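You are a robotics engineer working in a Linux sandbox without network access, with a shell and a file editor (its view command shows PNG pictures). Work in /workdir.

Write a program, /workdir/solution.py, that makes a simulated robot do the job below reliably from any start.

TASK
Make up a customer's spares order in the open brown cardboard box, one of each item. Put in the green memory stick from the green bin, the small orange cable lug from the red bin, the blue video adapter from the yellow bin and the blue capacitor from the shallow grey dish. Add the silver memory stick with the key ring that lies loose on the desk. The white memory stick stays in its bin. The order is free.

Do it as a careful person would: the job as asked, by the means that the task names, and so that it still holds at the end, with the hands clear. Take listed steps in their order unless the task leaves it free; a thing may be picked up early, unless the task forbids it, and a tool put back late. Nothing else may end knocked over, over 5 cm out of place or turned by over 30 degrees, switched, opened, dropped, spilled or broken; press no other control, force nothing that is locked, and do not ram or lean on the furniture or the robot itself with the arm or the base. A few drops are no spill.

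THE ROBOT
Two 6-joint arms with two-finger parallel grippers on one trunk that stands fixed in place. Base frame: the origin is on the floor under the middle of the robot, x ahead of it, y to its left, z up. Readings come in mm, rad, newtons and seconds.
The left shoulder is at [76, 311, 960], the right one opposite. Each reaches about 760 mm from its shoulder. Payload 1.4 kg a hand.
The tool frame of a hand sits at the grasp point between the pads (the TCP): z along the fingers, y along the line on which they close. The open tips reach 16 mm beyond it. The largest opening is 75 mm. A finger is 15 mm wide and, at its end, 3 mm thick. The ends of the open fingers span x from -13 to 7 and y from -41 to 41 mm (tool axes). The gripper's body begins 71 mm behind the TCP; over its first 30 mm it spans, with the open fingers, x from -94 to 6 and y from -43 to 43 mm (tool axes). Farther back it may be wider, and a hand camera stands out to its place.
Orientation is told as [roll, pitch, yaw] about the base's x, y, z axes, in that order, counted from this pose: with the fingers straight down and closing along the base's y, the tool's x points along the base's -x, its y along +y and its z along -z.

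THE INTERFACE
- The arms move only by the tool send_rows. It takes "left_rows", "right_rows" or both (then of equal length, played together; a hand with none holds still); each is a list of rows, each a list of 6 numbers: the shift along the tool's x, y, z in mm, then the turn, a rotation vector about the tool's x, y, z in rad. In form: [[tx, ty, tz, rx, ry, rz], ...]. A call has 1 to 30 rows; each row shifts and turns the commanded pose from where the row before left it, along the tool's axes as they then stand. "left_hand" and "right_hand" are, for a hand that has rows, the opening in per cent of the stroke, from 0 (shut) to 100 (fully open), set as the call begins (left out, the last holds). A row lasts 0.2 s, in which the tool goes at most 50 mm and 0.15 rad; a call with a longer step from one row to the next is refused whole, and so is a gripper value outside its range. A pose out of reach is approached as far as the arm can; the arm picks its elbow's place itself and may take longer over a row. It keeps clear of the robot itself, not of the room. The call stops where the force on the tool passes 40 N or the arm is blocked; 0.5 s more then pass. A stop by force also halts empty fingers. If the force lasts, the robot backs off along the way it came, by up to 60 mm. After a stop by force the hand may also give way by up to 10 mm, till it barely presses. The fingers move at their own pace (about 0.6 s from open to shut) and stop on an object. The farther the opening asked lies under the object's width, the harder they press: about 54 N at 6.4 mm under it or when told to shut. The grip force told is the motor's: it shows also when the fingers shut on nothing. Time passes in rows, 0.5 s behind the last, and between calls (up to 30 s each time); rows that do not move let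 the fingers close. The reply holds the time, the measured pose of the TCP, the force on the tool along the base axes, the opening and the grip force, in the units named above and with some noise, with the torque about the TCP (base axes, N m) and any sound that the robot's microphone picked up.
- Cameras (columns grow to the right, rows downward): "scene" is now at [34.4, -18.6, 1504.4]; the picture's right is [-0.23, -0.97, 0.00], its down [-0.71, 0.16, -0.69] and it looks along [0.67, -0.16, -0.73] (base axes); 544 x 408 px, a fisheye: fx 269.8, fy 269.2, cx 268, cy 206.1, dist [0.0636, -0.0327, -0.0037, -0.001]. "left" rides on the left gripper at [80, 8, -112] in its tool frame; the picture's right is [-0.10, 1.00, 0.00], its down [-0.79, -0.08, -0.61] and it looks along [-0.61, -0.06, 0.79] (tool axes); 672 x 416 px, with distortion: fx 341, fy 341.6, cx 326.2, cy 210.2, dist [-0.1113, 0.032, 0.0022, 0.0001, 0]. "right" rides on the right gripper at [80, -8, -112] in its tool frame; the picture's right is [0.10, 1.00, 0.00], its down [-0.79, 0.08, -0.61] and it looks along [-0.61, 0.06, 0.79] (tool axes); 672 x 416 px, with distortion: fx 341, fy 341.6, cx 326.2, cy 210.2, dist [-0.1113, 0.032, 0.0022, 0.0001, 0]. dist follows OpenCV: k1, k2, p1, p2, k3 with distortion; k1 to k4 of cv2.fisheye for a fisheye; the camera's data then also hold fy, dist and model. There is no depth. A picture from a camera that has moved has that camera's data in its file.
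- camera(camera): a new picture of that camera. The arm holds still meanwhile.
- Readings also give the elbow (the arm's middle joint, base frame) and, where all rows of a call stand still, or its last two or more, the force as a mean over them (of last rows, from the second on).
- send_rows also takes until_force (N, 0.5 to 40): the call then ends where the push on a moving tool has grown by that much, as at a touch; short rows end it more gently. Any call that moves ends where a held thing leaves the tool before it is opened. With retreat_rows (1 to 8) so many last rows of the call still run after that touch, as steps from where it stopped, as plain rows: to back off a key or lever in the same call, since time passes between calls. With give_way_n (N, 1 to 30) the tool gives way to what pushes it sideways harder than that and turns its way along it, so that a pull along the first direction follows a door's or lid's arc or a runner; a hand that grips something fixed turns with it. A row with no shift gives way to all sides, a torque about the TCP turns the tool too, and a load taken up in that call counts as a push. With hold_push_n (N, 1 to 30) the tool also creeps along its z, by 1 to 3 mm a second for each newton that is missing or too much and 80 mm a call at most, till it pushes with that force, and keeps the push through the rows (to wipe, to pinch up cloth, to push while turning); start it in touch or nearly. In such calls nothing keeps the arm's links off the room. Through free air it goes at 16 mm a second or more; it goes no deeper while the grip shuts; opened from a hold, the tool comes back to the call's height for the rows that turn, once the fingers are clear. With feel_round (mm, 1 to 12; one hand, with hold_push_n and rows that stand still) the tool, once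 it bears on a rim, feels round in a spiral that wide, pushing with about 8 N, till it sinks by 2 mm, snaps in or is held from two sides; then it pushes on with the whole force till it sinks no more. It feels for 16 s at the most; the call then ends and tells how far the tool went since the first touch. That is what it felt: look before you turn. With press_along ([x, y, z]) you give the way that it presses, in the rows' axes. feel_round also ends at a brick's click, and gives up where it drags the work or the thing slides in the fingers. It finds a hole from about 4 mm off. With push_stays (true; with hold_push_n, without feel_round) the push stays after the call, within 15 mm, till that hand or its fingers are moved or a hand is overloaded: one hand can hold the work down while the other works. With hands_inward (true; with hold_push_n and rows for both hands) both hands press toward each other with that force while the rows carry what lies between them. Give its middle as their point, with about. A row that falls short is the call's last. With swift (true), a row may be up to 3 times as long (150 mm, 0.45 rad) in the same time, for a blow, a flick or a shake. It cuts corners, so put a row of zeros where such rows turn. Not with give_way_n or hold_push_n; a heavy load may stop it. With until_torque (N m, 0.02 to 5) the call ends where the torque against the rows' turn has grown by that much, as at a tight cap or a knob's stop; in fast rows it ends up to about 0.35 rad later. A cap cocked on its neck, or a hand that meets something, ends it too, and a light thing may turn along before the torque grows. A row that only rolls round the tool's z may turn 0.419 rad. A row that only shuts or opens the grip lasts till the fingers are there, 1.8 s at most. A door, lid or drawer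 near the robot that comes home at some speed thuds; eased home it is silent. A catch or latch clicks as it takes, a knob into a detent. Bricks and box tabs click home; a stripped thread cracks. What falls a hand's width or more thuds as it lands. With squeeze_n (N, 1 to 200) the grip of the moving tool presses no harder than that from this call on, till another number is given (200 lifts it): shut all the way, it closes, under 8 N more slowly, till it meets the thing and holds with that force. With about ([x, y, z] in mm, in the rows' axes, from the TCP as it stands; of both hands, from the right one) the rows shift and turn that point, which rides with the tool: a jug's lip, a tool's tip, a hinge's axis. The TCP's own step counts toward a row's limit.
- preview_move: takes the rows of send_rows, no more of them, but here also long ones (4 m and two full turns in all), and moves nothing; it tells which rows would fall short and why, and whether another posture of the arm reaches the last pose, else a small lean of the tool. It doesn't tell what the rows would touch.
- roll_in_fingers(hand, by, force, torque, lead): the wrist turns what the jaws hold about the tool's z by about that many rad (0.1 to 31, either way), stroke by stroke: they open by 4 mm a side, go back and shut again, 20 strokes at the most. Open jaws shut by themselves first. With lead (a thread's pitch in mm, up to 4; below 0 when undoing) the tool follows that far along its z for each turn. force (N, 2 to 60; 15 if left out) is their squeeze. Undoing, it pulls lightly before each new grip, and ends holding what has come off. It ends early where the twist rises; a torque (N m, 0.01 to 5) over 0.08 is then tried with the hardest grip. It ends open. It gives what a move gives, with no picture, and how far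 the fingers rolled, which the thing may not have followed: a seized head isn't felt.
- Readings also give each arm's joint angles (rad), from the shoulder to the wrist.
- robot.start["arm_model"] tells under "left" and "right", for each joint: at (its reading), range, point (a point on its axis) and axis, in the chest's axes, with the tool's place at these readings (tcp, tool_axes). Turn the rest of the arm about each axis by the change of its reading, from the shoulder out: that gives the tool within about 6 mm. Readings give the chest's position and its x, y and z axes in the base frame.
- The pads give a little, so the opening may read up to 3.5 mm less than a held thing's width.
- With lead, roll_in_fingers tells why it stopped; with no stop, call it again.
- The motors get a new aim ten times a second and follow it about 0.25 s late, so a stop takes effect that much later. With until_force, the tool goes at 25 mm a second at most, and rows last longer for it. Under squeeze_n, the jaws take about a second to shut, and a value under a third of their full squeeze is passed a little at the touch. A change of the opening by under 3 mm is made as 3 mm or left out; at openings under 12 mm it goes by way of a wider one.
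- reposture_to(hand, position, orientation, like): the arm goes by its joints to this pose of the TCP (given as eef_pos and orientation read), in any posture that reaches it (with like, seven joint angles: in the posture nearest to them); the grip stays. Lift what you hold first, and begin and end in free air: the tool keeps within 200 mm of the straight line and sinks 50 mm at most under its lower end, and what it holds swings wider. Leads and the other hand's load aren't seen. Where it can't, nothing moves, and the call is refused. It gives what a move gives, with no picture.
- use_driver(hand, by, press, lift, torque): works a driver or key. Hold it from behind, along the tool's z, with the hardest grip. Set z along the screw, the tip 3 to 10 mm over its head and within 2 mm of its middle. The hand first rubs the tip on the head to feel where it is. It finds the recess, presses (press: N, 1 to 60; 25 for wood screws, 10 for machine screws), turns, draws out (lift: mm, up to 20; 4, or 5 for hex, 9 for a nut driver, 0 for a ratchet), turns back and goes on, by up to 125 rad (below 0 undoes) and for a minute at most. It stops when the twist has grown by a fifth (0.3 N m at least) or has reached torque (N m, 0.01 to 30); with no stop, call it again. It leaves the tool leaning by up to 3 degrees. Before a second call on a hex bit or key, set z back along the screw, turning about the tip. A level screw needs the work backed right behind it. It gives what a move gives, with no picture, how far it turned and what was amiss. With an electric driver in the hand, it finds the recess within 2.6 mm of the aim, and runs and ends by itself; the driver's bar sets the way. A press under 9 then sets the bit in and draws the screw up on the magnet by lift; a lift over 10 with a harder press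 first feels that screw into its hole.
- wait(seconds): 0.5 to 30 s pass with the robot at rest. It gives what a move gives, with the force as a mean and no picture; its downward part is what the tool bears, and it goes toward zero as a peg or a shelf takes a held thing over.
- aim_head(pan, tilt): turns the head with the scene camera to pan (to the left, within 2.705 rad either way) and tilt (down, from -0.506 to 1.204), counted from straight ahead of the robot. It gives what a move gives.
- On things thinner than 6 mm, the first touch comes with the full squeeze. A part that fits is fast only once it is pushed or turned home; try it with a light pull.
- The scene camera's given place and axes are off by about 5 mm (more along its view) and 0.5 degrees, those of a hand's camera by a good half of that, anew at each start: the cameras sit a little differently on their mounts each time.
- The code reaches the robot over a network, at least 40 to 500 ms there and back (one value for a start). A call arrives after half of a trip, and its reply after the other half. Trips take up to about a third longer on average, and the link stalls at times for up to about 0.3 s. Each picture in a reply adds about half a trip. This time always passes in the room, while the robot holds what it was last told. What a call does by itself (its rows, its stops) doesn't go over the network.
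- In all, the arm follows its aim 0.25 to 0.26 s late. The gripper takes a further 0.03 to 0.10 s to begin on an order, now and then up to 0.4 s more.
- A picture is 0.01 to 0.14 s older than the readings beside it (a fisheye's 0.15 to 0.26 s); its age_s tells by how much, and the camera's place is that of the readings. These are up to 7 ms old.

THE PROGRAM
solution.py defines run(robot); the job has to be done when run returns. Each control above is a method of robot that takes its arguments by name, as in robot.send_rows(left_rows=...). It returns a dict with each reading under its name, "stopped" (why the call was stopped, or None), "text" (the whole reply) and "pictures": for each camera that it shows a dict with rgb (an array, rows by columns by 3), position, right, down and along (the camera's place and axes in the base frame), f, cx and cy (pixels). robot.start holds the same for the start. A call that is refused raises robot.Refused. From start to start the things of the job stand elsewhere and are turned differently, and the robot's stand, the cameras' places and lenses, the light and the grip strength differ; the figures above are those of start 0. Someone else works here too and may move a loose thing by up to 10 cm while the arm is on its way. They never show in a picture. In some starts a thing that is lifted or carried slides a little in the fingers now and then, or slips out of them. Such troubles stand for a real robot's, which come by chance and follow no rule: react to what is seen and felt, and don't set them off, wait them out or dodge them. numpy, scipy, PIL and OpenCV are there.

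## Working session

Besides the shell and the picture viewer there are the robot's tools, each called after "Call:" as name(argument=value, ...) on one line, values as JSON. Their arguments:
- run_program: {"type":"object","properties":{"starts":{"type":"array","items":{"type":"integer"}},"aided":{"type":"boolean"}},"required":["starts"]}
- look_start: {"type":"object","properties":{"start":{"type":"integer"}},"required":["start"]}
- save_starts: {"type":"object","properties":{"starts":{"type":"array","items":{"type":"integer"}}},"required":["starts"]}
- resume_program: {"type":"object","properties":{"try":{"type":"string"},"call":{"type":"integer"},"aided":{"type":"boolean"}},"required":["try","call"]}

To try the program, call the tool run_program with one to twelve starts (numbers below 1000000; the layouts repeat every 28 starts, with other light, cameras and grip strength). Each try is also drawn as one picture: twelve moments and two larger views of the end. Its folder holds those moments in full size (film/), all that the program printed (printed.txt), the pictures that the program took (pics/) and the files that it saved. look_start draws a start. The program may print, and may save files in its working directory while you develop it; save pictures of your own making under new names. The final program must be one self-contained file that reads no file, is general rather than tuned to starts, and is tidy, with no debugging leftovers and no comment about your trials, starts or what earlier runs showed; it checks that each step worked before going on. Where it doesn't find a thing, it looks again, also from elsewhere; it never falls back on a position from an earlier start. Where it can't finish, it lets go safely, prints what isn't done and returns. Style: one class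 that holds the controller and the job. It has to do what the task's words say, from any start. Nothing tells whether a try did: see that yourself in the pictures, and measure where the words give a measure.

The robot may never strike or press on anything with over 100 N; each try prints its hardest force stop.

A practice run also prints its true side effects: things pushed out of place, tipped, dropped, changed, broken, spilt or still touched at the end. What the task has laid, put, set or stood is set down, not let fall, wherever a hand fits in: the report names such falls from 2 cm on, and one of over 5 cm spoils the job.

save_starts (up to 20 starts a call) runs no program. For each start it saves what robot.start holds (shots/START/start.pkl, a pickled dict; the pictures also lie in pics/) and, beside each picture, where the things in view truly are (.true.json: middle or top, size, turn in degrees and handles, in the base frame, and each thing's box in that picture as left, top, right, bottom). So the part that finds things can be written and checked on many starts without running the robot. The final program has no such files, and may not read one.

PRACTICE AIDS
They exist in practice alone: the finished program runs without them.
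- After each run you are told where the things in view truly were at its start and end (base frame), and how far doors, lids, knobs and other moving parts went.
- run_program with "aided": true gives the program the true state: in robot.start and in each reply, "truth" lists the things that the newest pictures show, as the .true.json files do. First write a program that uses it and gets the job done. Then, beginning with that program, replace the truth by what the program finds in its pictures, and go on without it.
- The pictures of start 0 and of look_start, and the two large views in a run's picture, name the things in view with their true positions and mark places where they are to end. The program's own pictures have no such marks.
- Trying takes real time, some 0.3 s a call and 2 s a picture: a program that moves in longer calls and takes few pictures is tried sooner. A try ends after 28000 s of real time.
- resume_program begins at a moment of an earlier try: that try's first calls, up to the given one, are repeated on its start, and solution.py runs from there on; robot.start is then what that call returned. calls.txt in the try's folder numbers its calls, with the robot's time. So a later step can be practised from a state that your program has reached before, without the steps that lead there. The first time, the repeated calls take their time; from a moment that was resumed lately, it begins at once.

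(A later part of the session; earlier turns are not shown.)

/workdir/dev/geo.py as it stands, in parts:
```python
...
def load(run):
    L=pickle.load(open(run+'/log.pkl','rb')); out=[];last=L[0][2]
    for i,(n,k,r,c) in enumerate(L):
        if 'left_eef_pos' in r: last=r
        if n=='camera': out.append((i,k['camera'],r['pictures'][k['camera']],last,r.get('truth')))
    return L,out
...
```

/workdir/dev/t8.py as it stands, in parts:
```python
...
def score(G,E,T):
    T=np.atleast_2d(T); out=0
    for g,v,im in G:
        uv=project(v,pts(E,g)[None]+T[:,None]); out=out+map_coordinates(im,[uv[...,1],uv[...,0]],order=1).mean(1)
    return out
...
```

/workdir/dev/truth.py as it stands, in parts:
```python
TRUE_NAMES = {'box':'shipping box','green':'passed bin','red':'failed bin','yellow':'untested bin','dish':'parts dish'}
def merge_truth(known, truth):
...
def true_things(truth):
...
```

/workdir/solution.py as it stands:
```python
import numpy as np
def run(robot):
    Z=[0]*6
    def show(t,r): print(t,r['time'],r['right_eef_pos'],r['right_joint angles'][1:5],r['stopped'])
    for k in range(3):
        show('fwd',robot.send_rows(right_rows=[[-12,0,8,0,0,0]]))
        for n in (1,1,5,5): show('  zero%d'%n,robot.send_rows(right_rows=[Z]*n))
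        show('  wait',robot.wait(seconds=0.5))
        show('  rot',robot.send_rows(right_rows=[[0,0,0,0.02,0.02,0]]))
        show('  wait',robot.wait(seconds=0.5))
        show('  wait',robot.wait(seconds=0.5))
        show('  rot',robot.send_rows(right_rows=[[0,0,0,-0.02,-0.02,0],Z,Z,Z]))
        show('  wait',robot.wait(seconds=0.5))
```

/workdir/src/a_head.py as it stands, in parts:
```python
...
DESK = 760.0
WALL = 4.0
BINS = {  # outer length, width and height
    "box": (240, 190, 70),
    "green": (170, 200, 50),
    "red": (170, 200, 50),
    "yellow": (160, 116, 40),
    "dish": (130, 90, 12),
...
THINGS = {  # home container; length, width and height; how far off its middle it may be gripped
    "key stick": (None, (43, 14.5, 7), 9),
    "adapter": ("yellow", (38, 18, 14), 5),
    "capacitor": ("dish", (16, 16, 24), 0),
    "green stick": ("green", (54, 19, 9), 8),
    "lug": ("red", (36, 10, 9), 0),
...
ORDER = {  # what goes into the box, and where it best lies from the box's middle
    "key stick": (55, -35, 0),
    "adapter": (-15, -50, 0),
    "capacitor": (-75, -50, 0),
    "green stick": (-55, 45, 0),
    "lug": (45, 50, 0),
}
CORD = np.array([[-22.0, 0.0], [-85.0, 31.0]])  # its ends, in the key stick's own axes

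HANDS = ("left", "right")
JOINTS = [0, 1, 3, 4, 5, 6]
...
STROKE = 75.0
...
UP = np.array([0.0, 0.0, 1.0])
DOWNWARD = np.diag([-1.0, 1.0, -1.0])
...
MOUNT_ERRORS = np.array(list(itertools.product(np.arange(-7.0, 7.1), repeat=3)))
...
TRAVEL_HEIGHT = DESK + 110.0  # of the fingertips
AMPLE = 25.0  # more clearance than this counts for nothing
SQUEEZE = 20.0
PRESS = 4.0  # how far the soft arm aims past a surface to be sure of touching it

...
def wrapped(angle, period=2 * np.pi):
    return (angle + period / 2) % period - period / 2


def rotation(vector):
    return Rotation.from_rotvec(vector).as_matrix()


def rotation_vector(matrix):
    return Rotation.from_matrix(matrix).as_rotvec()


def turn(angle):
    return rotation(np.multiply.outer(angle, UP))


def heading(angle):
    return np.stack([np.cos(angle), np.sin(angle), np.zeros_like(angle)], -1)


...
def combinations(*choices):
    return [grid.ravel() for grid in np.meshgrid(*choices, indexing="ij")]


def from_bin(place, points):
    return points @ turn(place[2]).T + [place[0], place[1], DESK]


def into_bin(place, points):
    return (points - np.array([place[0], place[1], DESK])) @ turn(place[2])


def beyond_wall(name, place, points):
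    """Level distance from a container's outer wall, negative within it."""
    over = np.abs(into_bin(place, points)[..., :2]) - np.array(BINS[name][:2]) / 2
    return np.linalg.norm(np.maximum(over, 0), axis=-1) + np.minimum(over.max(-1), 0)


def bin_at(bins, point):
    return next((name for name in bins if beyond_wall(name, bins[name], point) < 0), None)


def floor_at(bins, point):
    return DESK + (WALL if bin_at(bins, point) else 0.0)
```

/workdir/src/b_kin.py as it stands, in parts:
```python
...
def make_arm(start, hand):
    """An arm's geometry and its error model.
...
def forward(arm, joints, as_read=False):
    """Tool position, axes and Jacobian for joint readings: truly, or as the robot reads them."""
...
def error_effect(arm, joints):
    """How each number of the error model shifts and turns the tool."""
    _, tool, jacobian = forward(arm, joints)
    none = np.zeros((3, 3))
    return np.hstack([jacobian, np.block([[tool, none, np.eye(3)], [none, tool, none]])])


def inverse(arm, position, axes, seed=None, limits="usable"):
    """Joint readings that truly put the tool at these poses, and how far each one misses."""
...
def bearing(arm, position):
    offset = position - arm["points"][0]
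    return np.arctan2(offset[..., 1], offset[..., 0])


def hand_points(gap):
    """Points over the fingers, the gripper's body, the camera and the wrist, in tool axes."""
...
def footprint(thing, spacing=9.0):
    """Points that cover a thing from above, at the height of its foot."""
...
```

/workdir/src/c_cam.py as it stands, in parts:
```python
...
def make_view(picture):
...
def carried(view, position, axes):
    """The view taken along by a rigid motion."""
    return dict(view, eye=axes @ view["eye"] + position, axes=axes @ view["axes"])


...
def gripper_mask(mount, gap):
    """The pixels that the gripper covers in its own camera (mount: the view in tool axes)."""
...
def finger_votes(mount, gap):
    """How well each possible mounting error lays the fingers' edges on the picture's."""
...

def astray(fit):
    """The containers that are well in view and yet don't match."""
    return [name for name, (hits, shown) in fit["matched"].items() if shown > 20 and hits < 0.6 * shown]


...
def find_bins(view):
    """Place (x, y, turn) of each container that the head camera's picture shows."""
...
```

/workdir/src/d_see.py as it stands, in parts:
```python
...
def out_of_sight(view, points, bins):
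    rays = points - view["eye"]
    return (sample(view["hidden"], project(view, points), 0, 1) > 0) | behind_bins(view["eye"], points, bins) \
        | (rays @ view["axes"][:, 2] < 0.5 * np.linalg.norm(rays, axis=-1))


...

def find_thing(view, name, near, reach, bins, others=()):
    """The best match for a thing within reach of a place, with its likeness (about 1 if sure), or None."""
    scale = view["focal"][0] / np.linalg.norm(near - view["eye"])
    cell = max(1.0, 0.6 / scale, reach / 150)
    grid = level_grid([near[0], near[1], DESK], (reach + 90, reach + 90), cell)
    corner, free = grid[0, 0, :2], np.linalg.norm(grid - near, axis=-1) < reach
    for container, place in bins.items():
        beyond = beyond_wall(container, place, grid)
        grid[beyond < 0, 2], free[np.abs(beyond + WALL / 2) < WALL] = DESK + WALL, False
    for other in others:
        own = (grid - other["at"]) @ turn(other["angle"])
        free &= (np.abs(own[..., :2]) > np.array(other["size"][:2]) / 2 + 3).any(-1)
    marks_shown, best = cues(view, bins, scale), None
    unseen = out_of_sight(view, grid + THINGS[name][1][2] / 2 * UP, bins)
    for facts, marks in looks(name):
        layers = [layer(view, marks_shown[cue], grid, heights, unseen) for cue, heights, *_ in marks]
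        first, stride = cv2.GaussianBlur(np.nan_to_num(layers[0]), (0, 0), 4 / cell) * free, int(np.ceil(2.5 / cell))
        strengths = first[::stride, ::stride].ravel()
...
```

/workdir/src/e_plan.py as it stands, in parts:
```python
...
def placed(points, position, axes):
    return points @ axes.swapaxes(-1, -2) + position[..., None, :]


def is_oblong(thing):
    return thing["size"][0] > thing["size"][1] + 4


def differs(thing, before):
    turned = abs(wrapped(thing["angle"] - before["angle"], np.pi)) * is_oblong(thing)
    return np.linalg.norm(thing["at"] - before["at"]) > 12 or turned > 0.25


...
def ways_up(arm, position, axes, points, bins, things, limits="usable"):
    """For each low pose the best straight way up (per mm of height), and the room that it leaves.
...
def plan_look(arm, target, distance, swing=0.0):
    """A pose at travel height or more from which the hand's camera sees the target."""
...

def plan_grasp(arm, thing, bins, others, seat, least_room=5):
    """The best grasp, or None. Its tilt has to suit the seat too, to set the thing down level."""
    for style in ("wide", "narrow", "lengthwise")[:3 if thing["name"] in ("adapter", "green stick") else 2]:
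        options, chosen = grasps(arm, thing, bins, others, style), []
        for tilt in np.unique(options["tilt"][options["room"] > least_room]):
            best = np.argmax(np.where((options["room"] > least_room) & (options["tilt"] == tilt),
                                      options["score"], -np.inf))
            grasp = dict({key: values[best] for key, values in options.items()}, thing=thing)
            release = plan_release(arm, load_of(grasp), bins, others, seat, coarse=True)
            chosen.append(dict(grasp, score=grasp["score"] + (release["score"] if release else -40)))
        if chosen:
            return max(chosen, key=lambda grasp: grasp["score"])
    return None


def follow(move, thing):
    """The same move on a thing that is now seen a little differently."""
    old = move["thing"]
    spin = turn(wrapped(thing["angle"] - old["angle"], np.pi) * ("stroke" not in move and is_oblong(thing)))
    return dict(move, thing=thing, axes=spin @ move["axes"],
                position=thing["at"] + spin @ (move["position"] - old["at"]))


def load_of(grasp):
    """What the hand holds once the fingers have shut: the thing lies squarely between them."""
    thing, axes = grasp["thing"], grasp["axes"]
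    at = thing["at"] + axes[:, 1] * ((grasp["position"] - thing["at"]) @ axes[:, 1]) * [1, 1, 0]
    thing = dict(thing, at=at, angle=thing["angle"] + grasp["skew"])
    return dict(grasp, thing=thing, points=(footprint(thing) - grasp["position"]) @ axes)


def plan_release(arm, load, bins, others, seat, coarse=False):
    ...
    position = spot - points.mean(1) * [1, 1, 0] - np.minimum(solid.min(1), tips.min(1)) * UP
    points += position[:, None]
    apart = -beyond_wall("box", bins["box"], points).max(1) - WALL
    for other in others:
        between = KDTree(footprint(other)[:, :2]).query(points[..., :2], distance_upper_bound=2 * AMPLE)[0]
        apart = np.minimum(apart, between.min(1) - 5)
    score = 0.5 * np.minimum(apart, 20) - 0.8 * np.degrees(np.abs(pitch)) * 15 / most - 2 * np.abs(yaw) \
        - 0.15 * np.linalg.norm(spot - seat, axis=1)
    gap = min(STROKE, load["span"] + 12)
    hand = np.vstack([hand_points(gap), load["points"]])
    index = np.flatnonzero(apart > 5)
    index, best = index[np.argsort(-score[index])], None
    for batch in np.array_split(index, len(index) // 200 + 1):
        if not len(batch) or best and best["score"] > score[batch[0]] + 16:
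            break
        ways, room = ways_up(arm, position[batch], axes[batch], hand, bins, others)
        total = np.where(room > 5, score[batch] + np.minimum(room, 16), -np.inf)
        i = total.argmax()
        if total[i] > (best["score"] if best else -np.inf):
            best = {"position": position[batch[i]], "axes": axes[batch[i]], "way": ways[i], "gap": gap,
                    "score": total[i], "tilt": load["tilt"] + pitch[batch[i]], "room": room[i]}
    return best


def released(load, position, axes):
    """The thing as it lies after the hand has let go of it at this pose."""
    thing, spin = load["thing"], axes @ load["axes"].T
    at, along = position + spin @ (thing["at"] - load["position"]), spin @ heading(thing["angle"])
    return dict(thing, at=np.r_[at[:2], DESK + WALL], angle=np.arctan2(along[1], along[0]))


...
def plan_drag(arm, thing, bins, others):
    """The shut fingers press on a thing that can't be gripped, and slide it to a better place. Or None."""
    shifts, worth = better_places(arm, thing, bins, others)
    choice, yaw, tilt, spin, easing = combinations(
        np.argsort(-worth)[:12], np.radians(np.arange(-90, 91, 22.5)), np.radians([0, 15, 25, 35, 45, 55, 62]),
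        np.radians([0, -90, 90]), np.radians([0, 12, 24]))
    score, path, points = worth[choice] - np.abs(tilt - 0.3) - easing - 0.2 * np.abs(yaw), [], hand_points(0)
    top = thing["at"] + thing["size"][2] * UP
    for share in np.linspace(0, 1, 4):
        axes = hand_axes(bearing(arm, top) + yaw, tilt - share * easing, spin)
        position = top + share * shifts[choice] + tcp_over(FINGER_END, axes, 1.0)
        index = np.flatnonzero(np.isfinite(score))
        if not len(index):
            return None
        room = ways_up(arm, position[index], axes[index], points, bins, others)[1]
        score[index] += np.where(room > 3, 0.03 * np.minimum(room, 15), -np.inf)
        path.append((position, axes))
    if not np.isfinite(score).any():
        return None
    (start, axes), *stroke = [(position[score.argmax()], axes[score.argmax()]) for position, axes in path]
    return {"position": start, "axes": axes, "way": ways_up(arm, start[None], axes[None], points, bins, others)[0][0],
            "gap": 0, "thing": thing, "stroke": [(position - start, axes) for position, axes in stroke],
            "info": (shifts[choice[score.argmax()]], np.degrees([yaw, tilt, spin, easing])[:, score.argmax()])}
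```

```bash
cd /workdir && cp src/f_job.py dev/old_f_job.py && cat > src/f_job.py <<'EOF'
# ----------------------------------------------------------------- the job

class SparesOrder:
    """Controls the arms, one at a time, and does the job. A step that goes wrong raises RuntimeError."""

    def __init__(self, robot):
        self.robot, self.reading, self.aims, self.mounts = robot, robot.start, {}, {}
        self.arms = {hand: make_arm(robot.start, hand) for hand in HANDS}
        for self.hand in HANDS:
            position, axes = self.aims[self.hand] = self.read_pose()
            self.mounts[self.hand] = carried(make_view(robot.start["pictures"][self.hand]), -axes.T @ position, axes.T)
        self.doubt = block_diag(*(self.arms[hand]["doubt"] for hand in HANDS))
        self.bins, self.surveys, self.survey_due = {}, 0, True
        self.things = {}  # as last seen
        self.hints = {}  # where to look first for each thing
        self.packed, self.missed, self.given_up = set(), set(), set()
        self.load, self.setback = None, None

    # -- readings of the working arm

    @property
    def arm(self):
        return self.arms[self.hand]

    def read_pose(self):
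        axes = Rotation.from_euler("xyz", self.reading[self.hand + "_orientation"]).as_matrix() @ DOWNWARD
        return np.array(self.reading[self.hand + "_eef_pos"], float), axes

    def joints(self):
        return np.array(self.reading[self.hand + "_joint angles"])[JOINTS]

    def pose(self):
        return forward(self.arm, self.joints())[:2]

    def gap(self):
        return self.reading[self.hand + "_finger_gap"]

    def body(self):
        points = hand_points(self.gap())
        return np.vstack([points, self.load["points"]]) if self.load else points

    def below_travel_height(self, position, axes):
        return TRAVEL_HEIGHT - placed(self.body(), position, axes)[..., 2].min(-1)

    # -- motion

    def send(self, poses, step=40.0, gap=None, **options):
        """Lead the arm's aim through these poses, given as the robot reads them."""
        position, axes = self.aims[self.hand]
        rows = []
        for goal, goal_axes in poses:
            shift, spin = goal - position, rotation_vector(axes.T @ goal_axes)
            count = 1 + int(max(np.linalg.norm(shift), 290 * np.linalg.norm(spin)) / step)
            for _ in range(count):
                rows.append(np.r_[axes.T @ shift / count, spin / count].tolist())
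                axes = axes @ rotation(spin / count)
            position = goal
        if gap is not None:
            options[self.hand + "_hand"] = float(np.clip(100 * gap / STROKE, 0, 100))
        for first in range(0, len(rows), 30):
            self.reading = self.robot.send_rows(**{self.hand + "_rows": rows[first:first + 30]}, **options)
            stopped = self.reading["stopped"]
            if stopped or self.load and self.gap() < EMPTY:
                self.reading = self.robot.wait(seconds=1.5)
                self.resume()
                raise RuntimeError(f"the {self.hand} arm stopped: {stopped or 'its load is gone'}")
        self.aims[self.hand] = position, axes

    def resume(self):
        """Take stock after a stop: the aim is where the arm is, and the load may have slipped out."""
        self.aims[self.hand] = self.read_pose()
        if self.load and self.gap() < EMPTY:
            self.hints[self.load["thing"]["name"]], self.load = np.r_[self.pose()[0][:2], DESK], None

    def aims_for(self, poses):
        """The aims that bring the tool to these true poses, if the arm trails its aim as it does now."""
        joints = self.joints()
        (aim, aim_axes), (now, now_axes) = self.aims[self.hand], self.read_pose()
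        for position, axes in poses:
            joints = inverse(self.arm, position, axes, joints, "range")[0]
            goal, goal_axes, _ = forward(self.arm, joints, as_read=True)
            yield goal + aim - now, goal_axes @ now_axes.T @ aim_axes

    def go(self, position, axes, within=20.0, step=25.0):
        """Straight to a true pose, nudging the aim till the soft arm is there."""
        goal = position
        for _ in range(4):
            self.send(self.aims_for([(goal, axes)] * (3 if within < 10 else 1)), step)
            miss = self.pose()[0] - position
            if np.linalg.norm(miss[:2]) < within and abs(miss[2]) < within + 4:
                return
            goal = position + np.clip(miss[2], -3, 3) * UP

    def set_gap(self, gap):
        self.send([self.aims[self.hand]] * 3, gap=gap, squeeze_n=SQUEEZE)

    def rise(self):
        """Up to travel height by the way that leaves most room."""
        position, axes = self.pose()
        height = self.below_travel_height(position, axes)
        if height > 15:
            ways, room = ways_up(self.arm, position[None], axes[None], self.body(), self.bins, (), "range")
            way = ways[0] if np.isfinite(room[0]) else UP - 0.4 * heading(bearing(self.arm, position))
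            if height > 60:
                self.go(position + 35 * way, axes, step=11.0)
            self.go(position + height * way, axes, within=10.0)

    def travel(self, position, axes, gap=None):
        """To a pose in free air: up first, then by the joints' own way without sinking."""
        self.rise()
        start, end = self.joints(), inverse(self.arm, position, axes, limits="range")[0]
        path = np.linspace(start, end, 2 + int(np.abs(end - start).max() / 0.09))[1:]
        lift = np.maximum(self.below_travel_height(*forward(self.arm, path)[:2]), 0)
        places, tools, _ = forward(self.arm, path, as_read=True)
        self.send(zip(places + np.outer(lift, UP), tools), gap=gap)

    def travel_over(self, move, gap=None):
        height = self.below_travel_height(move["position"], move["axes"])
        self.travel(move["position"] + height * move["way"], move["axes"], gap)

    def park(self):
        """Out to the side, clear of the job and of the head camera's view."""
        shoulder = self.arm["points"][0]
        place = shoulder * [1, 1, 0] + [215, np.sign(shoulder[1]) * 140, DESK + 260]
        if np.linalg.norm(self.pose()[0] - place) > 50:
            self.travel(place, DOWNWARD)

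    def touch_down(self, position, axes):
        """Lower the hand till something stops it. Returns how far over the pose that is."""
        height = np.inf
        for _ in range(4):
            goal = np.r_[position[:2], min(position[2], height) - PRESS]
            self.send(self.aims_for([(goal, axes)]), step=6.0)
            before, height = height, self.pose()[0][2]
            if before - height < 1:
                break
        return height - position[2]

    def ease(self):
        """Stop pressing, so that moving fingers don't drag what they stand on."""
        self.send([self.read_pose()], step=8.0)

    def hands_for(self, place):
        return sorted(HANDS, key=lambda hand: np.linalg.norm(place - self.arms[hand]["points"][0]))

    def use(self, hand):
        """Work with this hand. At first it looks round, to learn how its arm reads wrong."""
        if hand != self.hand:
            self.park()
            self.hand = hand
        if np.isinf(self.arm["last look"]).any():
            target = min((self.middle(name) for name in self.bins if name != "dish"),
                         key=lambda place: np.linalg.norm(place - self.arm["points"][0]))
            for distance, swing in ((340, 0.0), (300, -1.0), (300, 1.0)):
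                self.look_at(target, distance, swing)

    # -- seeing

    def middle(self, container):
        return np.r_[self.bins[container][:2], DESK + WALL]

    def others(self, name):
        return [thing for other, thing in self.things.items() if other != name]

    def survey(self):
        """Find the containers with the head camera, and with them where to look for each thing."""
        for hand in sorted(HANDS, key=lambda side: side != self.hand):
            self.hand = hand
            self.park()
        found = {}
        for pan, tilt in ((0.1, 0.95), (-0.2, 1.05), (0.4, 0.8)):
            self.robot.aim_head(pan=pan, tilt=tilt)
            self.reading = self.robot.wait(seconds=0.5)
            view = make_view(self.robot.camera(camera="scene")["pictures"]["scene"])
            found = {**find_bins(view), **found}
            if len(found) == len(BINS):
                break
        if "box" not in {**self.bins, **found}:
            raise RuntimeError("the box wasn't found")
        self.bins, self.surveys, self.survey_due = {**self.bins, **found}, self.surveys + 1, False
        count = len(self.bins)
        shared = np.tile(np.diag([8.0, 8.0, 0.008]) ** 2, (count, count))
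        self.doubt = block_diag(self.doubt[:30, :30], shared + np.diag(np.tile([5.0, 5.0, 0.02], count) ** 2))
        for name, (home, *_) in THINGS.items():
            if home in self.bins:
                self.hints.setdefault(name, self.middle(home))
            else:
                thing = find_thing(view, name, WITHIN_REACH, 330, self.bins, on_desk=True)
                self.hints.setdefault(name, thing["at"] if thing else WITHIN_REACH)

    def look(self):
        """A hand picture, placed by the containers' outlines."""
        arm, gap, joints = self.arm, self.gap(), self.joints()
        view = make_view(self.robot.camera(camera=self.hand)["pictures"][self.hand])
        mount = dict(self.mounts[self.hand], rgb=view["rgb"])
        if gap > 30 and not self.load:
            arm["votes"] += finger_votes(mount, gap)
            arm["tips"] = MOUNT_ERRORS[np.argsort(arm["votes"])[-4:]].mean(0)
        view["hidden"] = gripper_mask(carried(mount, -arm["tips"], np.eye(3)), gap)
        (position, axes, _), (read, read_axes, _) = forward(arm, joints), forward(arm, joints, as_read=True)
        spin = axes @ read_axes.T
        return self.learn(carried(view, position - axes @ arm["tips"] - spin @ read, spin), position, joints)

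    def learn(self, view, position, joints):
        """Update the arms' error models and the containers' places from a view, and correct it (a Kalman step)."""
        first, count = 15 * HANDS.index(self.hand), 3 * len(self.bins)
        moved = min(1.0, np.abs(joints - self.arm["last look"]).max() / 0.8)
        self.arm["last look"] = joints
        drift = np.r_[np.zeros(30), np.tile([0.5, 0.5, 0.003], len(self.bins))]
        drift[first + 6:first + 12] = np.repeat([0.6 + 2 * moved, 0.003 + 0.009 * moved], 3)
        self.doubt += np.diag(drift ** 2)
        effect = np.zeros((6 + count, 30 + count))
        effect[:6, first:first + 15], effect[6:, 30:] = error_effect(self.arm, joints), np.eye(count)
        fit = best_fit(view, self.bins, position, effect @ self.doubt @ effect.T)
        if astray(fit):
            nudges = np.concatenate([np.array([10, 10, 0.08]) * (name in astray(fit)) for name in self.bins])
            wider = self.doubt + np.diag(np.r_[np.zeros(30), nudges] ** 2)
            second = best_fit(view, self.bins, position, effect @ wider @ effect.T)
            if second["count"] > fit["count"] + 8:
                fit, self.doubt = second, wider
        if astray(fit, 50, 0.2) and self.surveys < 3:
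            self.survey_due = True
            raise RuntimeError("a container isn't where it was")
        if fit["count"] < 12 or fit["share"] < 0.4:
            return view
        doubt = effect @ self.doubt @ effect.T
        gain = self.doubt @ effect.T @ np.linalg.inv(doubt)
        self.doubt -= gain @ (doubt - fit["doubt"]) @ gain.T
        self.bins = fit["bins"]
        for hand, change in zip(HANDS, (gain @ fit["change"])[:30].reshape(2, 15)):
            self.arms[hand]["error"] += change
        return fit["view"]

    def look_at(self, target, distance=230.0, swing=0.0):
        self.travel(*plan_look(self.arm, target, distance, swing), gap=STROKE)
        return self.look()

    def spot(self, view, name, near, reach, least):
        """Seek a thing in a view and note where it is. Returns it if its likeness is at least so much."""
        thing = find_thing(view, name, near, reach, self.bins, self.others(name))
        if not thing or thing["likeness"] < least:
            return None
        self.things[name], self.hints[name] = thing, thing["at"]
        return thing

    def search(self, name):
        """Look for a thing where it should be, from three sides, and then all over the desk."""
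        hint, sides = self.hints[name], [place[1] for place in self.bins.values()]
        x, y = combinations([400, 550, 700], np.linspace(min(sides), max(sides), 4))
        places = [*map(self.middle, self.bins), *np.stack([x, y, np.full(len(x), DESK)], -1)]
        places.sort(key=lambda place: np.linalg.norm(place - hint))
        for target, swing in [(hint, swing) for swing in (0.0, 1.0, -1.0)] + [(place, 0.0) for place in places]:
            for reach, enough in ((150, SURE), (40, LIKELY)):
                self.use(self.hands_for(target)[0])
                view = self.look_at(target, swing=swing)
                if name == "green stick":
                    self.spot(view, "white stick", self.hints["white stick"], 130, SURE)
                thing = self.spot(view, name, target, reach, FAINT)
                if not thing:
                    break
                if thing["likeness"] > enough:
                    return thing
                target = thing["at"]
        self.things.pop(name, None)
        self.hints[name] = hint
        self.given_up.add(name)
        raise RuntimeError(f"the {name} wasn't found")

    def recheck(self, move):
        """Look again at the thing that a move is meant for, and return the move corrected."""
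        planned, view = move["thing"], self.look()
        name = planned["name"]
        seen = find_thing(view, name, planned["at"], 15, self.bins, self.others(name))
        if seen and seen["likeness"] > FAINT and not differs(seen, planned):
            return follow(move, seen) if seen["likeness"] > LIKELY else move
        seen = self.spot(view, name, planned["at"], 130, SURE)
        in_sight = out_of_sight(view, footprint(planned)[:12] + planned["size"][2] * UP, self.bins).mean() < 0.2
        if seen or in_sight and name not in self.missed:
            self.missed.add(name)
            raise RuntimeError(f"the {name} isn't where it was")
        return move

    def is_packed(self, thing):
        return beyond_wall("box", self.bins["box"], footprint(thing)).max() < 2

    # -- handling

    def plan_pick(self, thing):
        """A hand and its move: a grasp with room to spare, else a drag to a better place, else a tight grasp."""
        scene = thing, self.bins, self.others(thing["name"])
        seat = self.middle("box") + ORDER[thing["name"]]
        for plan in (lambda arm: plan_grasp(arm, *scene, seat, 5), lambda arm: plan_drag(arm, *scene),
                     lambda arm: plan_grasp(arm, *scene, seat, -1)):
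            for hand in self.hands_for(thing["at"]):
                move = plan(self.arms[hand])
                if move:
                    return hand, move
        raise RuntimeError(f"the {thing['name']} can't be gripped where it lies")

    def approach(self, move):
        """Bring the hand down to just over a move's start, correcting by pictures."""
        self.travel_over(move, move["gap"])
        move = self.recheck(move)
        for rise, within in ((55, 4.0), (16 + move["thing"]["size"][2] * ("stroke" not in move), 2.5)):
            self.go(move["position"] + rise * move["way"], move["axes"], within)
            move = self.recheck(move)
        return move

    def drag(self, move):
        self.touch_down(move["position"], move["axes"])
        start = self.pose()[0]
        self.hints[move["thing"]["name"]] = move["thing"]["at"] + move["stroke"][-1][0] * [1, 1, 0]
        self.send(self.aims_for([(start + shift - PRESS * UP, axes) for shift, axes in move["stroke"]]), step=8.0)
        self.rise()

    def grip(self, grasp):
        name, height = grasp["thing"]["name"], grasp["thing"]["size"][2]
        above = self.touch_down(grasp["position"], grasp["axes"])
        self.ease()
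        grasp = self.recheck(grasp)
        if above > max(4.5, height - 13):
            raise RuntimeError(f"the fingers came down on something beside the {name}")
        self.set_gap(0)
        self.reading = self.robot.wait(seconds=0.6)
        if not max(EMPTY, grasp["span"] - 7) < self.gap() < grasp["span"] + 6:
            self.set_gap(grasp["gap"])
            raise RuntimeError(f"the fingers missed the {name}")
        position, axes = self.pose()
        self.load = load_of(dict(grasp, position=position, axes=axes))
        del self.things[name]
        self.rise()

    def set_down(self, move):
        """Lower the load till it stands, correcting by pictures, and let go."""
        position, axes, way = move["position"], move["axes"], move["way"]
        container = bin_at(self.bins, position)
        own = container and into_bin(self.bins[container], position)
        self.travel_over(move)
        for rise, within in ((65, 4.0), (20, 3.0)):
            self.look()
            position = from_bin(self.bins[container], own) if container else position
            self.go(position + rise * way, axes, within, step=15.0)
        if self.touch_down(position, axes) > 14:
            raise RuntimeError(f"the {self.load['thing']['name']} came down on something")
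        self.let_go()

    def let_go(self):
        self.ease()
        thing, self.load = released(self.load, *self.pose(), self.bins), None
        self.things[thing["name"]], self.hints[thing["name"]] = thing, thing["at"]
        self.set_gap(self.gap() + 13)
        self.rise()

    def put_back(self):
        """Return the load to where it came from or, failing that, lower it where the hand is."""
        if not self.attempt(self.set_down, self.load) and self.load:
            position, axes = self.pose()
            self.attempt(self.touch_down, np.r_[position[:2], self.load["position"][2]], axes)
        if self.load:
            self.let_go()

    # -- the order

    def pack(self, name):
        """Find a thing and put it into the box, or else bring it to where it can be gripped."""
        if self.survey_due:
            self.survey()
        thing = self.search(name)
        if not self.is_packed(thing):
            hand, move = self.plan_pick(thing)
            self.use(hand)
            move = self.approach(move)
            if "stroke" in move:
                return self.drag(move)
            self.grip(move)
            seat = self.middle("box") + ORDER[name]
            move = plan_release(self.arm, self.load, self.bins, self.others(name), seat) \
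                or plan_release(self.arm, self.load, self.bins, (), seat)
            if not move:
                raise RuntimeError(f"no place in the box can be reached with the {name}")
            self.set_down(move)
            thing = self.spot(self.look(), name, self.hints[name], 40, FAINT)
        if thing and self.is_packed(thing):
            self.packed.add(name)

    def check_box(self):
        """Look into the box once more; what isn't seen there no longer counts as packed."""
        unseen = set(self.packed)
        for swing in (0.0, 1.0, -1.0):
            if unseen:
                view = self.look_at(self.middle("box"), 270, swing)
                seen = [self.spot(view, name, self.hints[name], 40, FAINT) for name in sorted(unseen)]
                unseen -= {thing["name"] for thing in seen if thing and self.is_packed(thing)}
        self.packed -= unseen

    def attempt(self, step, *arguments):
        """Take a step and tell whether it went through."""
        try:
            step(*arguments)
            return True
        except (RuntimeError, self.robot.Refused) as setback:
            self.setback = setback
            return False

    def run(self):
        for _ in range(2):
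            self.given_up.clear()
            for name, _ in itertools.product(ORDER, range(ATTEMPTS)):
                if name not in self.packed | self.given_up:
                    self.attempt(self.pack, name)
                if self.load:
                    self.attempt(self.put_back)
            self.attempt(self.check_box)
            if len(self.packed) == len(ORDER):
                break
        self.attempt(self.park)
        missing = [name for name in ORDER if name not in self.packed]
        print(f"Not in the box: {', '.join(missing)} (at last {self.setback})." if missing else "The order is complete.")


def run(robot):
    SparesOrder(robot).run()
EOF
python3 - <<'EOF'
s=open('src/a_head.py').read()
s=s.replace('''SQUEEZE = 20.0
''','''WITHIN_REACH = np.array([620.0, -100.0, DESK])
FAINT, LIKELY, SURE = 0.35, 0.55, 0.8  # degrees of likeness
ATTEMPTS = 7
EMPTY = 4.5  # fingers that shut farther than this hold nothing
SQUEEZE = 20.0
''').replace("[-22.0, 0.0], [-85.0, 31.0]","[-21.0, 0.0], [-85.0, 30.0]").replace("(43, 14.5, 7)","(42, 14, 7)")
open('src/a_head.py','w').write(s)
s=open('src/c_cam.py').read()
s=s.replace('def astray(fit):','def astray(fit, least=20, share=0.6):').replace("shown > 20 and hits < 0.6 * shown","shown > least and hits < share * shown")
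open('src/c_cam.py','w').write(s)
s=open('src/d_see.py').read()
s=s.replace("def find_thing(view, name, near, reach, bins, others=()):","def find_thing(view, name, near, reach, bins, others=(), on_desk=False):")
s=s.replace("np.linalg.norm(grid - near, axis=-1) < reach\n","np.linalg.norm(grid - near, axis=-1) < reach + 20\n")
s=s.replace("        grid[beyond < 0, 2], free[np.abs(beyond + WALL / 2) < WALL] = DESK + WALL, False\n","        grid[beyond < 0, 2] = DESK + WALL\n        free &= beyond > 12 if on_desk else np.abs(beyond + WALL / 2) > WALL\n")
open('src/d_see.py','w').write(s)
s=open('src/e_plan.py').read()
s=s.replace("def plan_grasp(arm, thing, bins, others, seat, least_room=5):","def plan_grasp(arm, thing, bins, others, seat, least_room):")
a=s.index("def follow("); b=s.index("def load_of(")
s=s[:a]+'''def follow(move, seen):
    """The same move on a thing that is now seen a little differently."""
    old = move["thing"]
    turned = wrapped(seen["angle"] - old["angle"], np.pi) * is_oblong(old)
    spin = turn(0.0 if "stroke" in move else turned)
    return dict(move, thing=dict(old, at=seen["at"], angle=old["angle"] + turned), axes=spin @ move["axes"],
                position=seen["at"] + spin @ (move["position"] - old["at"]))


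'''+s[b:]
s=s.replace("def released(load, position, axes):","def released(load, position, axes, bins):").replace("at=np.r_[at[:2], DESK + WALL], angle=np.arctan2","at=np.r_[at[:2], floor_at(bins, at)], angle=np.arctan2")
s=s.replace('''for position, axes in stroke],
            "info": (shifts[choice[score.argmax()]], np.degrees([yaw, tilt, spin, easing])[:, score.argmax()])}''','''for position, axes in stroke]}''')
s=s.replace('''"way": ways[i], "gap": gap,
                    "score": total[i], "tilt": load["tilt"] + pitch[batch[i]], "room": room[i]}''','''"way": ways[i], "score": total[i]}''')
s=s.replace('''    gap = min(STROKE, load["span"] + 12)
    hand = np.vstack([hand_points(gap), load["points"]])''','''    hand = np.vstack([hand_points(load["span"] + RELEASE), load["points"]])''')
open('src/e_plan.py','w').write(s)
s=open('src/a_head.py').read()
s=s.replace("SQUEEZE = 20.0\n","RELEASE = 12.0  # how far the fingers open to let go\nSQUEEZE = 20.0\n")
open('src/a_head.py','w').write(s)
s=open('src/f_job.py').read()
s=s.replace("self.gap() + 13","self.gap() + RELEASE")
open('src/f_job.py','w').write(s)
EOF
cat > dev/wrap.py <<'EOF'


# ---- development harness
import pickle, time, traceback
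LOG = []
class Proxy:
    def __init__(s, robot):
        s.r, s.start, s.Refused, s.truth, s.n = robot, robot.start, robot.Refused, {}, 0
        LOG.append(('start', {}, robot.start)); s.t = 0
    def __getattr__(s, name):
        def call(**k):
            r = getattr(s.r, name)(**k); s.n += 1
            s.t = r.get('time', s.t)
            if 'truth' in r: merge_truth(s.truth, r['truth'])
            LOG.append((name, k, r if name == 'camera' else {a: b for a, b in r.items() if a != 'pictures'})); return r
        return call
def run(robot):
    global find_thing, best_fit, plan_release
    P = Proxy(robot); out = open('notes.txt', 'w'); t0 = time.process_time()
    np.set_printoptions(precision=1, suppress=True, linewidth=220)
    def say(*a): print(P.n, 't%.0f' % P.t, *a, file=out, flush=True)
    def to_mine(thing, bins):
        B = [t for t in P.truth.values() if t['name'] in TRUE_NAMES.values() and [k for k, v in TRUE_NAMES.items() if v == t['name']][0] in bins]
        if not B: return thing
        t = min(B, key=lambda t: np.linalg.norm(np.array(t['centre']) - thing['at']))
        k = [k for k, v in TRUE_NAMES.items() if v == t['name']][0]
        a = wrapped(np.radians(t['yaw']), np.pi)
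        return dict(thing, at=from_bin(bins[k], into_bin([*t['centre'][:2], a], thing['at'])), angle=thing['angle'] - a + bins[k][2])
    real_find, real_fit, real_release, last = find_thing, best_fit, plan_release, {}
    def find_thing(view, name, near, reach, bins, *a, **k):
        f = real_find(view, name, near, reach, bins, *a, **k); t = true_things(P.truth).get(name); t = t and to_mine(t, bins)
        say('spot', name, 'r%d' % reach, *(('L%.2f' % f['likeness'], f['at'], int(np.degrees(f['angle'])), bin_at(bins, f['at']), f.get('cord side', ''), 'LYING' if f['size'] != THINGS[name][1] else '') if f else ['none']),
            *(('err', f['at'] - t['at'], int(np.degrees(wrapped(f['angle'] - t['angle'], np.pi)))) if t and f else ()))
        LOG.append(('note', 'spot', (name, near, reach, f)))
        return f
    def best_fit(*a):
        f = real_fit(*a)
        if 'fit' not in last or f['count'] > last['fit']['count'] + 8: last['fit'] = f
        return f
    def brief(m):
        return m and (m['position'], 'tilt %.0f' % np.degrees(np.arccos(-m['axes'][2, 2])), {k: round(float(np.degrees(v) if k == 'skew' else v), 1) for k, v in m.items() if k in ('skew', 'gap', 'score', 'room')}, m['stroke'][-1][0] if 'stroke' in m else '')
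    def plan_release(*a, **k):
        m = real_release(*a, **k)
        if not k: say('plan release', brief(m))
        return m
    class Job(SparesOrder):
        def learn(s, view, *a):
            last.clear()
            try:
                view = super().learn(view, *a); return view
            finally:
                f = last['fit']; LOG.append(('note', 'fit', (s.hand, {'view': {k: view[k] for k in ('eye', 'axes')}, 'bins': dict(s.bins), 'count': f['count'], 'matched': f['matched']}, dict(s.bins), {h: s.arms[h]['tips'] for h in HANDS})))
                say('fit', s.hand, f['count'], '%.2f' % f['share'], f['change'][:3], np.degrees(f['change'][3:6]), 'tips', s.arm['tips'], {k: v for k, v in f['matched'].items() if v[1] > 15 and v[0] < .6 * v[1]})
        def survey(s):
            super().survey(); say('survey', s.bins)
        def plan_pick(s, thing):
            h, m = super().plan_pick(thing); say('plan', thing['name'], h, brief(m))
            if 'stroke' in m: print(P.n, 'drag', thing['name'])
            return h, m
        def attempt(s, step, *a):
            ok = super().attempt(step, *a)
            if not ok: say('SETBACK', s.setback); print(P.n, str(s.setback)[:110])
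            return ok
        def set_gap(s, gap):
            super().set_gap(gap); say('   gap', gap, s.gap())
        def go(s, position, axes, *a, **k):
            n = P.n; super().go(position, axes, *a, **k); p, R = s.pose()
            say('   go', P.n - n, 'z%.0f' % position[2], p - position, np.degrees(rotation_vector(R @ axes.T)), 'lag', s.read_pose()[0] - s.aims[s.hand][0], s.reading[s.hand + '_force'], s.gap())
        def touch_down(s, position, axes):
            r = super().touch_down(position, axes); p, R = s.pose()
            say('   touch', p - position, 'lag', s.read_pose()[0] - s.aims[s.hand][0], s.reading[s.hand + '_force']); return r
    try: Job(P).run()
    except Exception: traceback.print_exc(file=out); print(traceback.format_exc()[-600:])
    finally:
        print('calls', P.n, 'time %.0f' % P.t, 'cpu %.0f' % (time.process_time() - t0))
        pickle.dump(LOG, open('log.pkl', 'wb'))
EOF
cat > dev/build.sh <<'EOF'
#!/bin/sh
# usage: build.sh see|final
cd /workdir
join() { for f in "$@"; do cat $f; printf '\n\n'; done; }
if [ "$1" = final ]; then join src/[a-z]_*.py | sed -e :a -e '/^\n*$/{$d;N;ba' -e '}' > solution.py
else join src/[a-z]_*.py dev/truth.py dev/wrap.py > solution.py; fi
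python3 -c "import ast;ast.parse(open('solution.py').read())"
EOF
sh dev/build.sh see; df -h /workdir | tail -1; du -sh runs/008_start1
```

```text
/dev/vda        252G  2.3G   79G   3% /
65M	runs/008_start1
```

Call:
run_program(starts=[1,7], aided=true)

```text
start 1: the program ran to its end; ended at 337 s after 198 calls; force stops 0; side effects: none; picture: runs/013_start1/film.png
truly, at the start (base frame, mm): memory stick middle [440.0, 277.0, 768.0], turned -180.0 degrees; shipping box middle [470.0, 80.0, 795.0], turned -180.0 degrees; cable lug middle [620.0, 270.0, 769.0], turned -178.0 degrees; video adapter middle [430.0, -87.0, 771.0], turned -180.0 degrees; capacitor middle [430.0, -205.0, 776.0], turned -180.0 degrees; keyring memory stick middle [708.0, -144.0, 763.0], turned 24.0 degrees; untested bin middle [430.0, -90.0, 780.0], turned -180.0 degrees; passed bin middle [440.0, 290.0, 785.0], turned -180.0 degrees; parts dish middle [430.0, -205.0, 766.0], turned -180.0 degrees; memory stick middle [440.0, 357.0, 768.0], turned 180.0 degrees; failed bin middle [620.0, 300.0, 785.0], turned 180.0 degrees
truly, at the end (base frame, mm): memory stick middle [418.0, 116.0, 768.0], turned -146.0 degrees; shipping box middle [470.0, 80.0, 795.0], turned 180.0 degrees; cable lug middle [552.0, 122.0, 769.0], turned -175.0 degrees; video adapter middle [452.0, 40.0, 771.0], turned 161.0 degrees; capacitor middle [403.0, 53.0, 776.0], turned -156.0 degrees; keyring memory stick middle [505.0, 96.0, 767.0], turned 179.0 degrees; memory stick middle [440.0, 357.0, 768.0], turned -180.0 degrees; passed bin middle [440.0, 290.0, 785.0], turned -180.0 degrees; parts dish middle [430.0, -206.0, 766.0], turned -180.0 degrees; failed bin middle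 [620.0, 299.0, 785.0], turned -180.0 degrees
truly, parts that move: aluminium laptop power button slides from 0 (shut) to 2 (open) mm: -0 at the start, -0 to -0 on the way, -0 at the end
13 drag key stick
27 drag key stick
The order is complete.
calls 198 time 337 cpu 54

start 7: the program ran to its end; ended at 262 s after 171 calls; force stops 0; side effects: none; picture: runs/013_start7/film.png
truly, at the start (base frame, mm): memory stick middle [390.0, 277.0, 768.0], turned 180.0 degrees; shipping box middle [420.0, 80.0, 795.0], turned 180.0 degrees; cable lug middle [570.0, 270.0, 769.0], turned -178.0 degrees; video adapter middle [380.0, -87.0, 771.0], turned 180.0 degrees; capacitor middle [380.0, -205.0, 776.0], turned 180.0 degrees; keyring memory stick middle [599.0, -136.0, 763.0], turned -96.0 degrees; untested bin middle [380.0, -90.0, 780.0], turned 180.0 degrees; passed bin middle [390.0, 290.0, 785.0], turned 180.0 degrees; parts dish middle [380.0, -205.0, 766.0], turned 180.0 degrees; memory stick middle [390.0, 357.0, 768.0], turned 180.0 degrees; failed bin middle [570.0, 300.0, 785.0], turned 180.0 degrees
truly, at the end (base frame, mm): memory stick middle [390.0, 123.0, 768.0], turned -148.0 degrees; shipping box middle [420.0, 80.0, 795.0], turned 180.0 degrees; cable lug middle [465.0, 123.0, 769.0], turned 101.0 degrees; video adapter middle [375.0, 43.0, 771.0], turned 146.0 degrees; capacitor middle [344.0, 86.0, 776.0], turned 169.0 degrees; keyring memory stick middle [465.0, 45.0, 767.0], turned -80.0 degrees; memory stick middle [390.0, 357.0, 768.0], turned 180.0 degrees; passed bin middle [390.0, 290.0, 785.0], turned 180.0 degrees; parts dish middle [380.0, -205.0, 766.0], turned -180.0 degrees; failed bin middle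 [570.0, 300.0, 785.0], turned 180.0 degrees; aluminium laptop middle [550.0, -630.0, 770.0], turned -90.0 degrees
truly, parts that move: aluminium laptop power button slides from 0 (shut) to 2 (open) mm: -0 at the start, -0 to -0 on the way, -0 at the end
The order is complete.
calls 171 time 262 cpu 42
```

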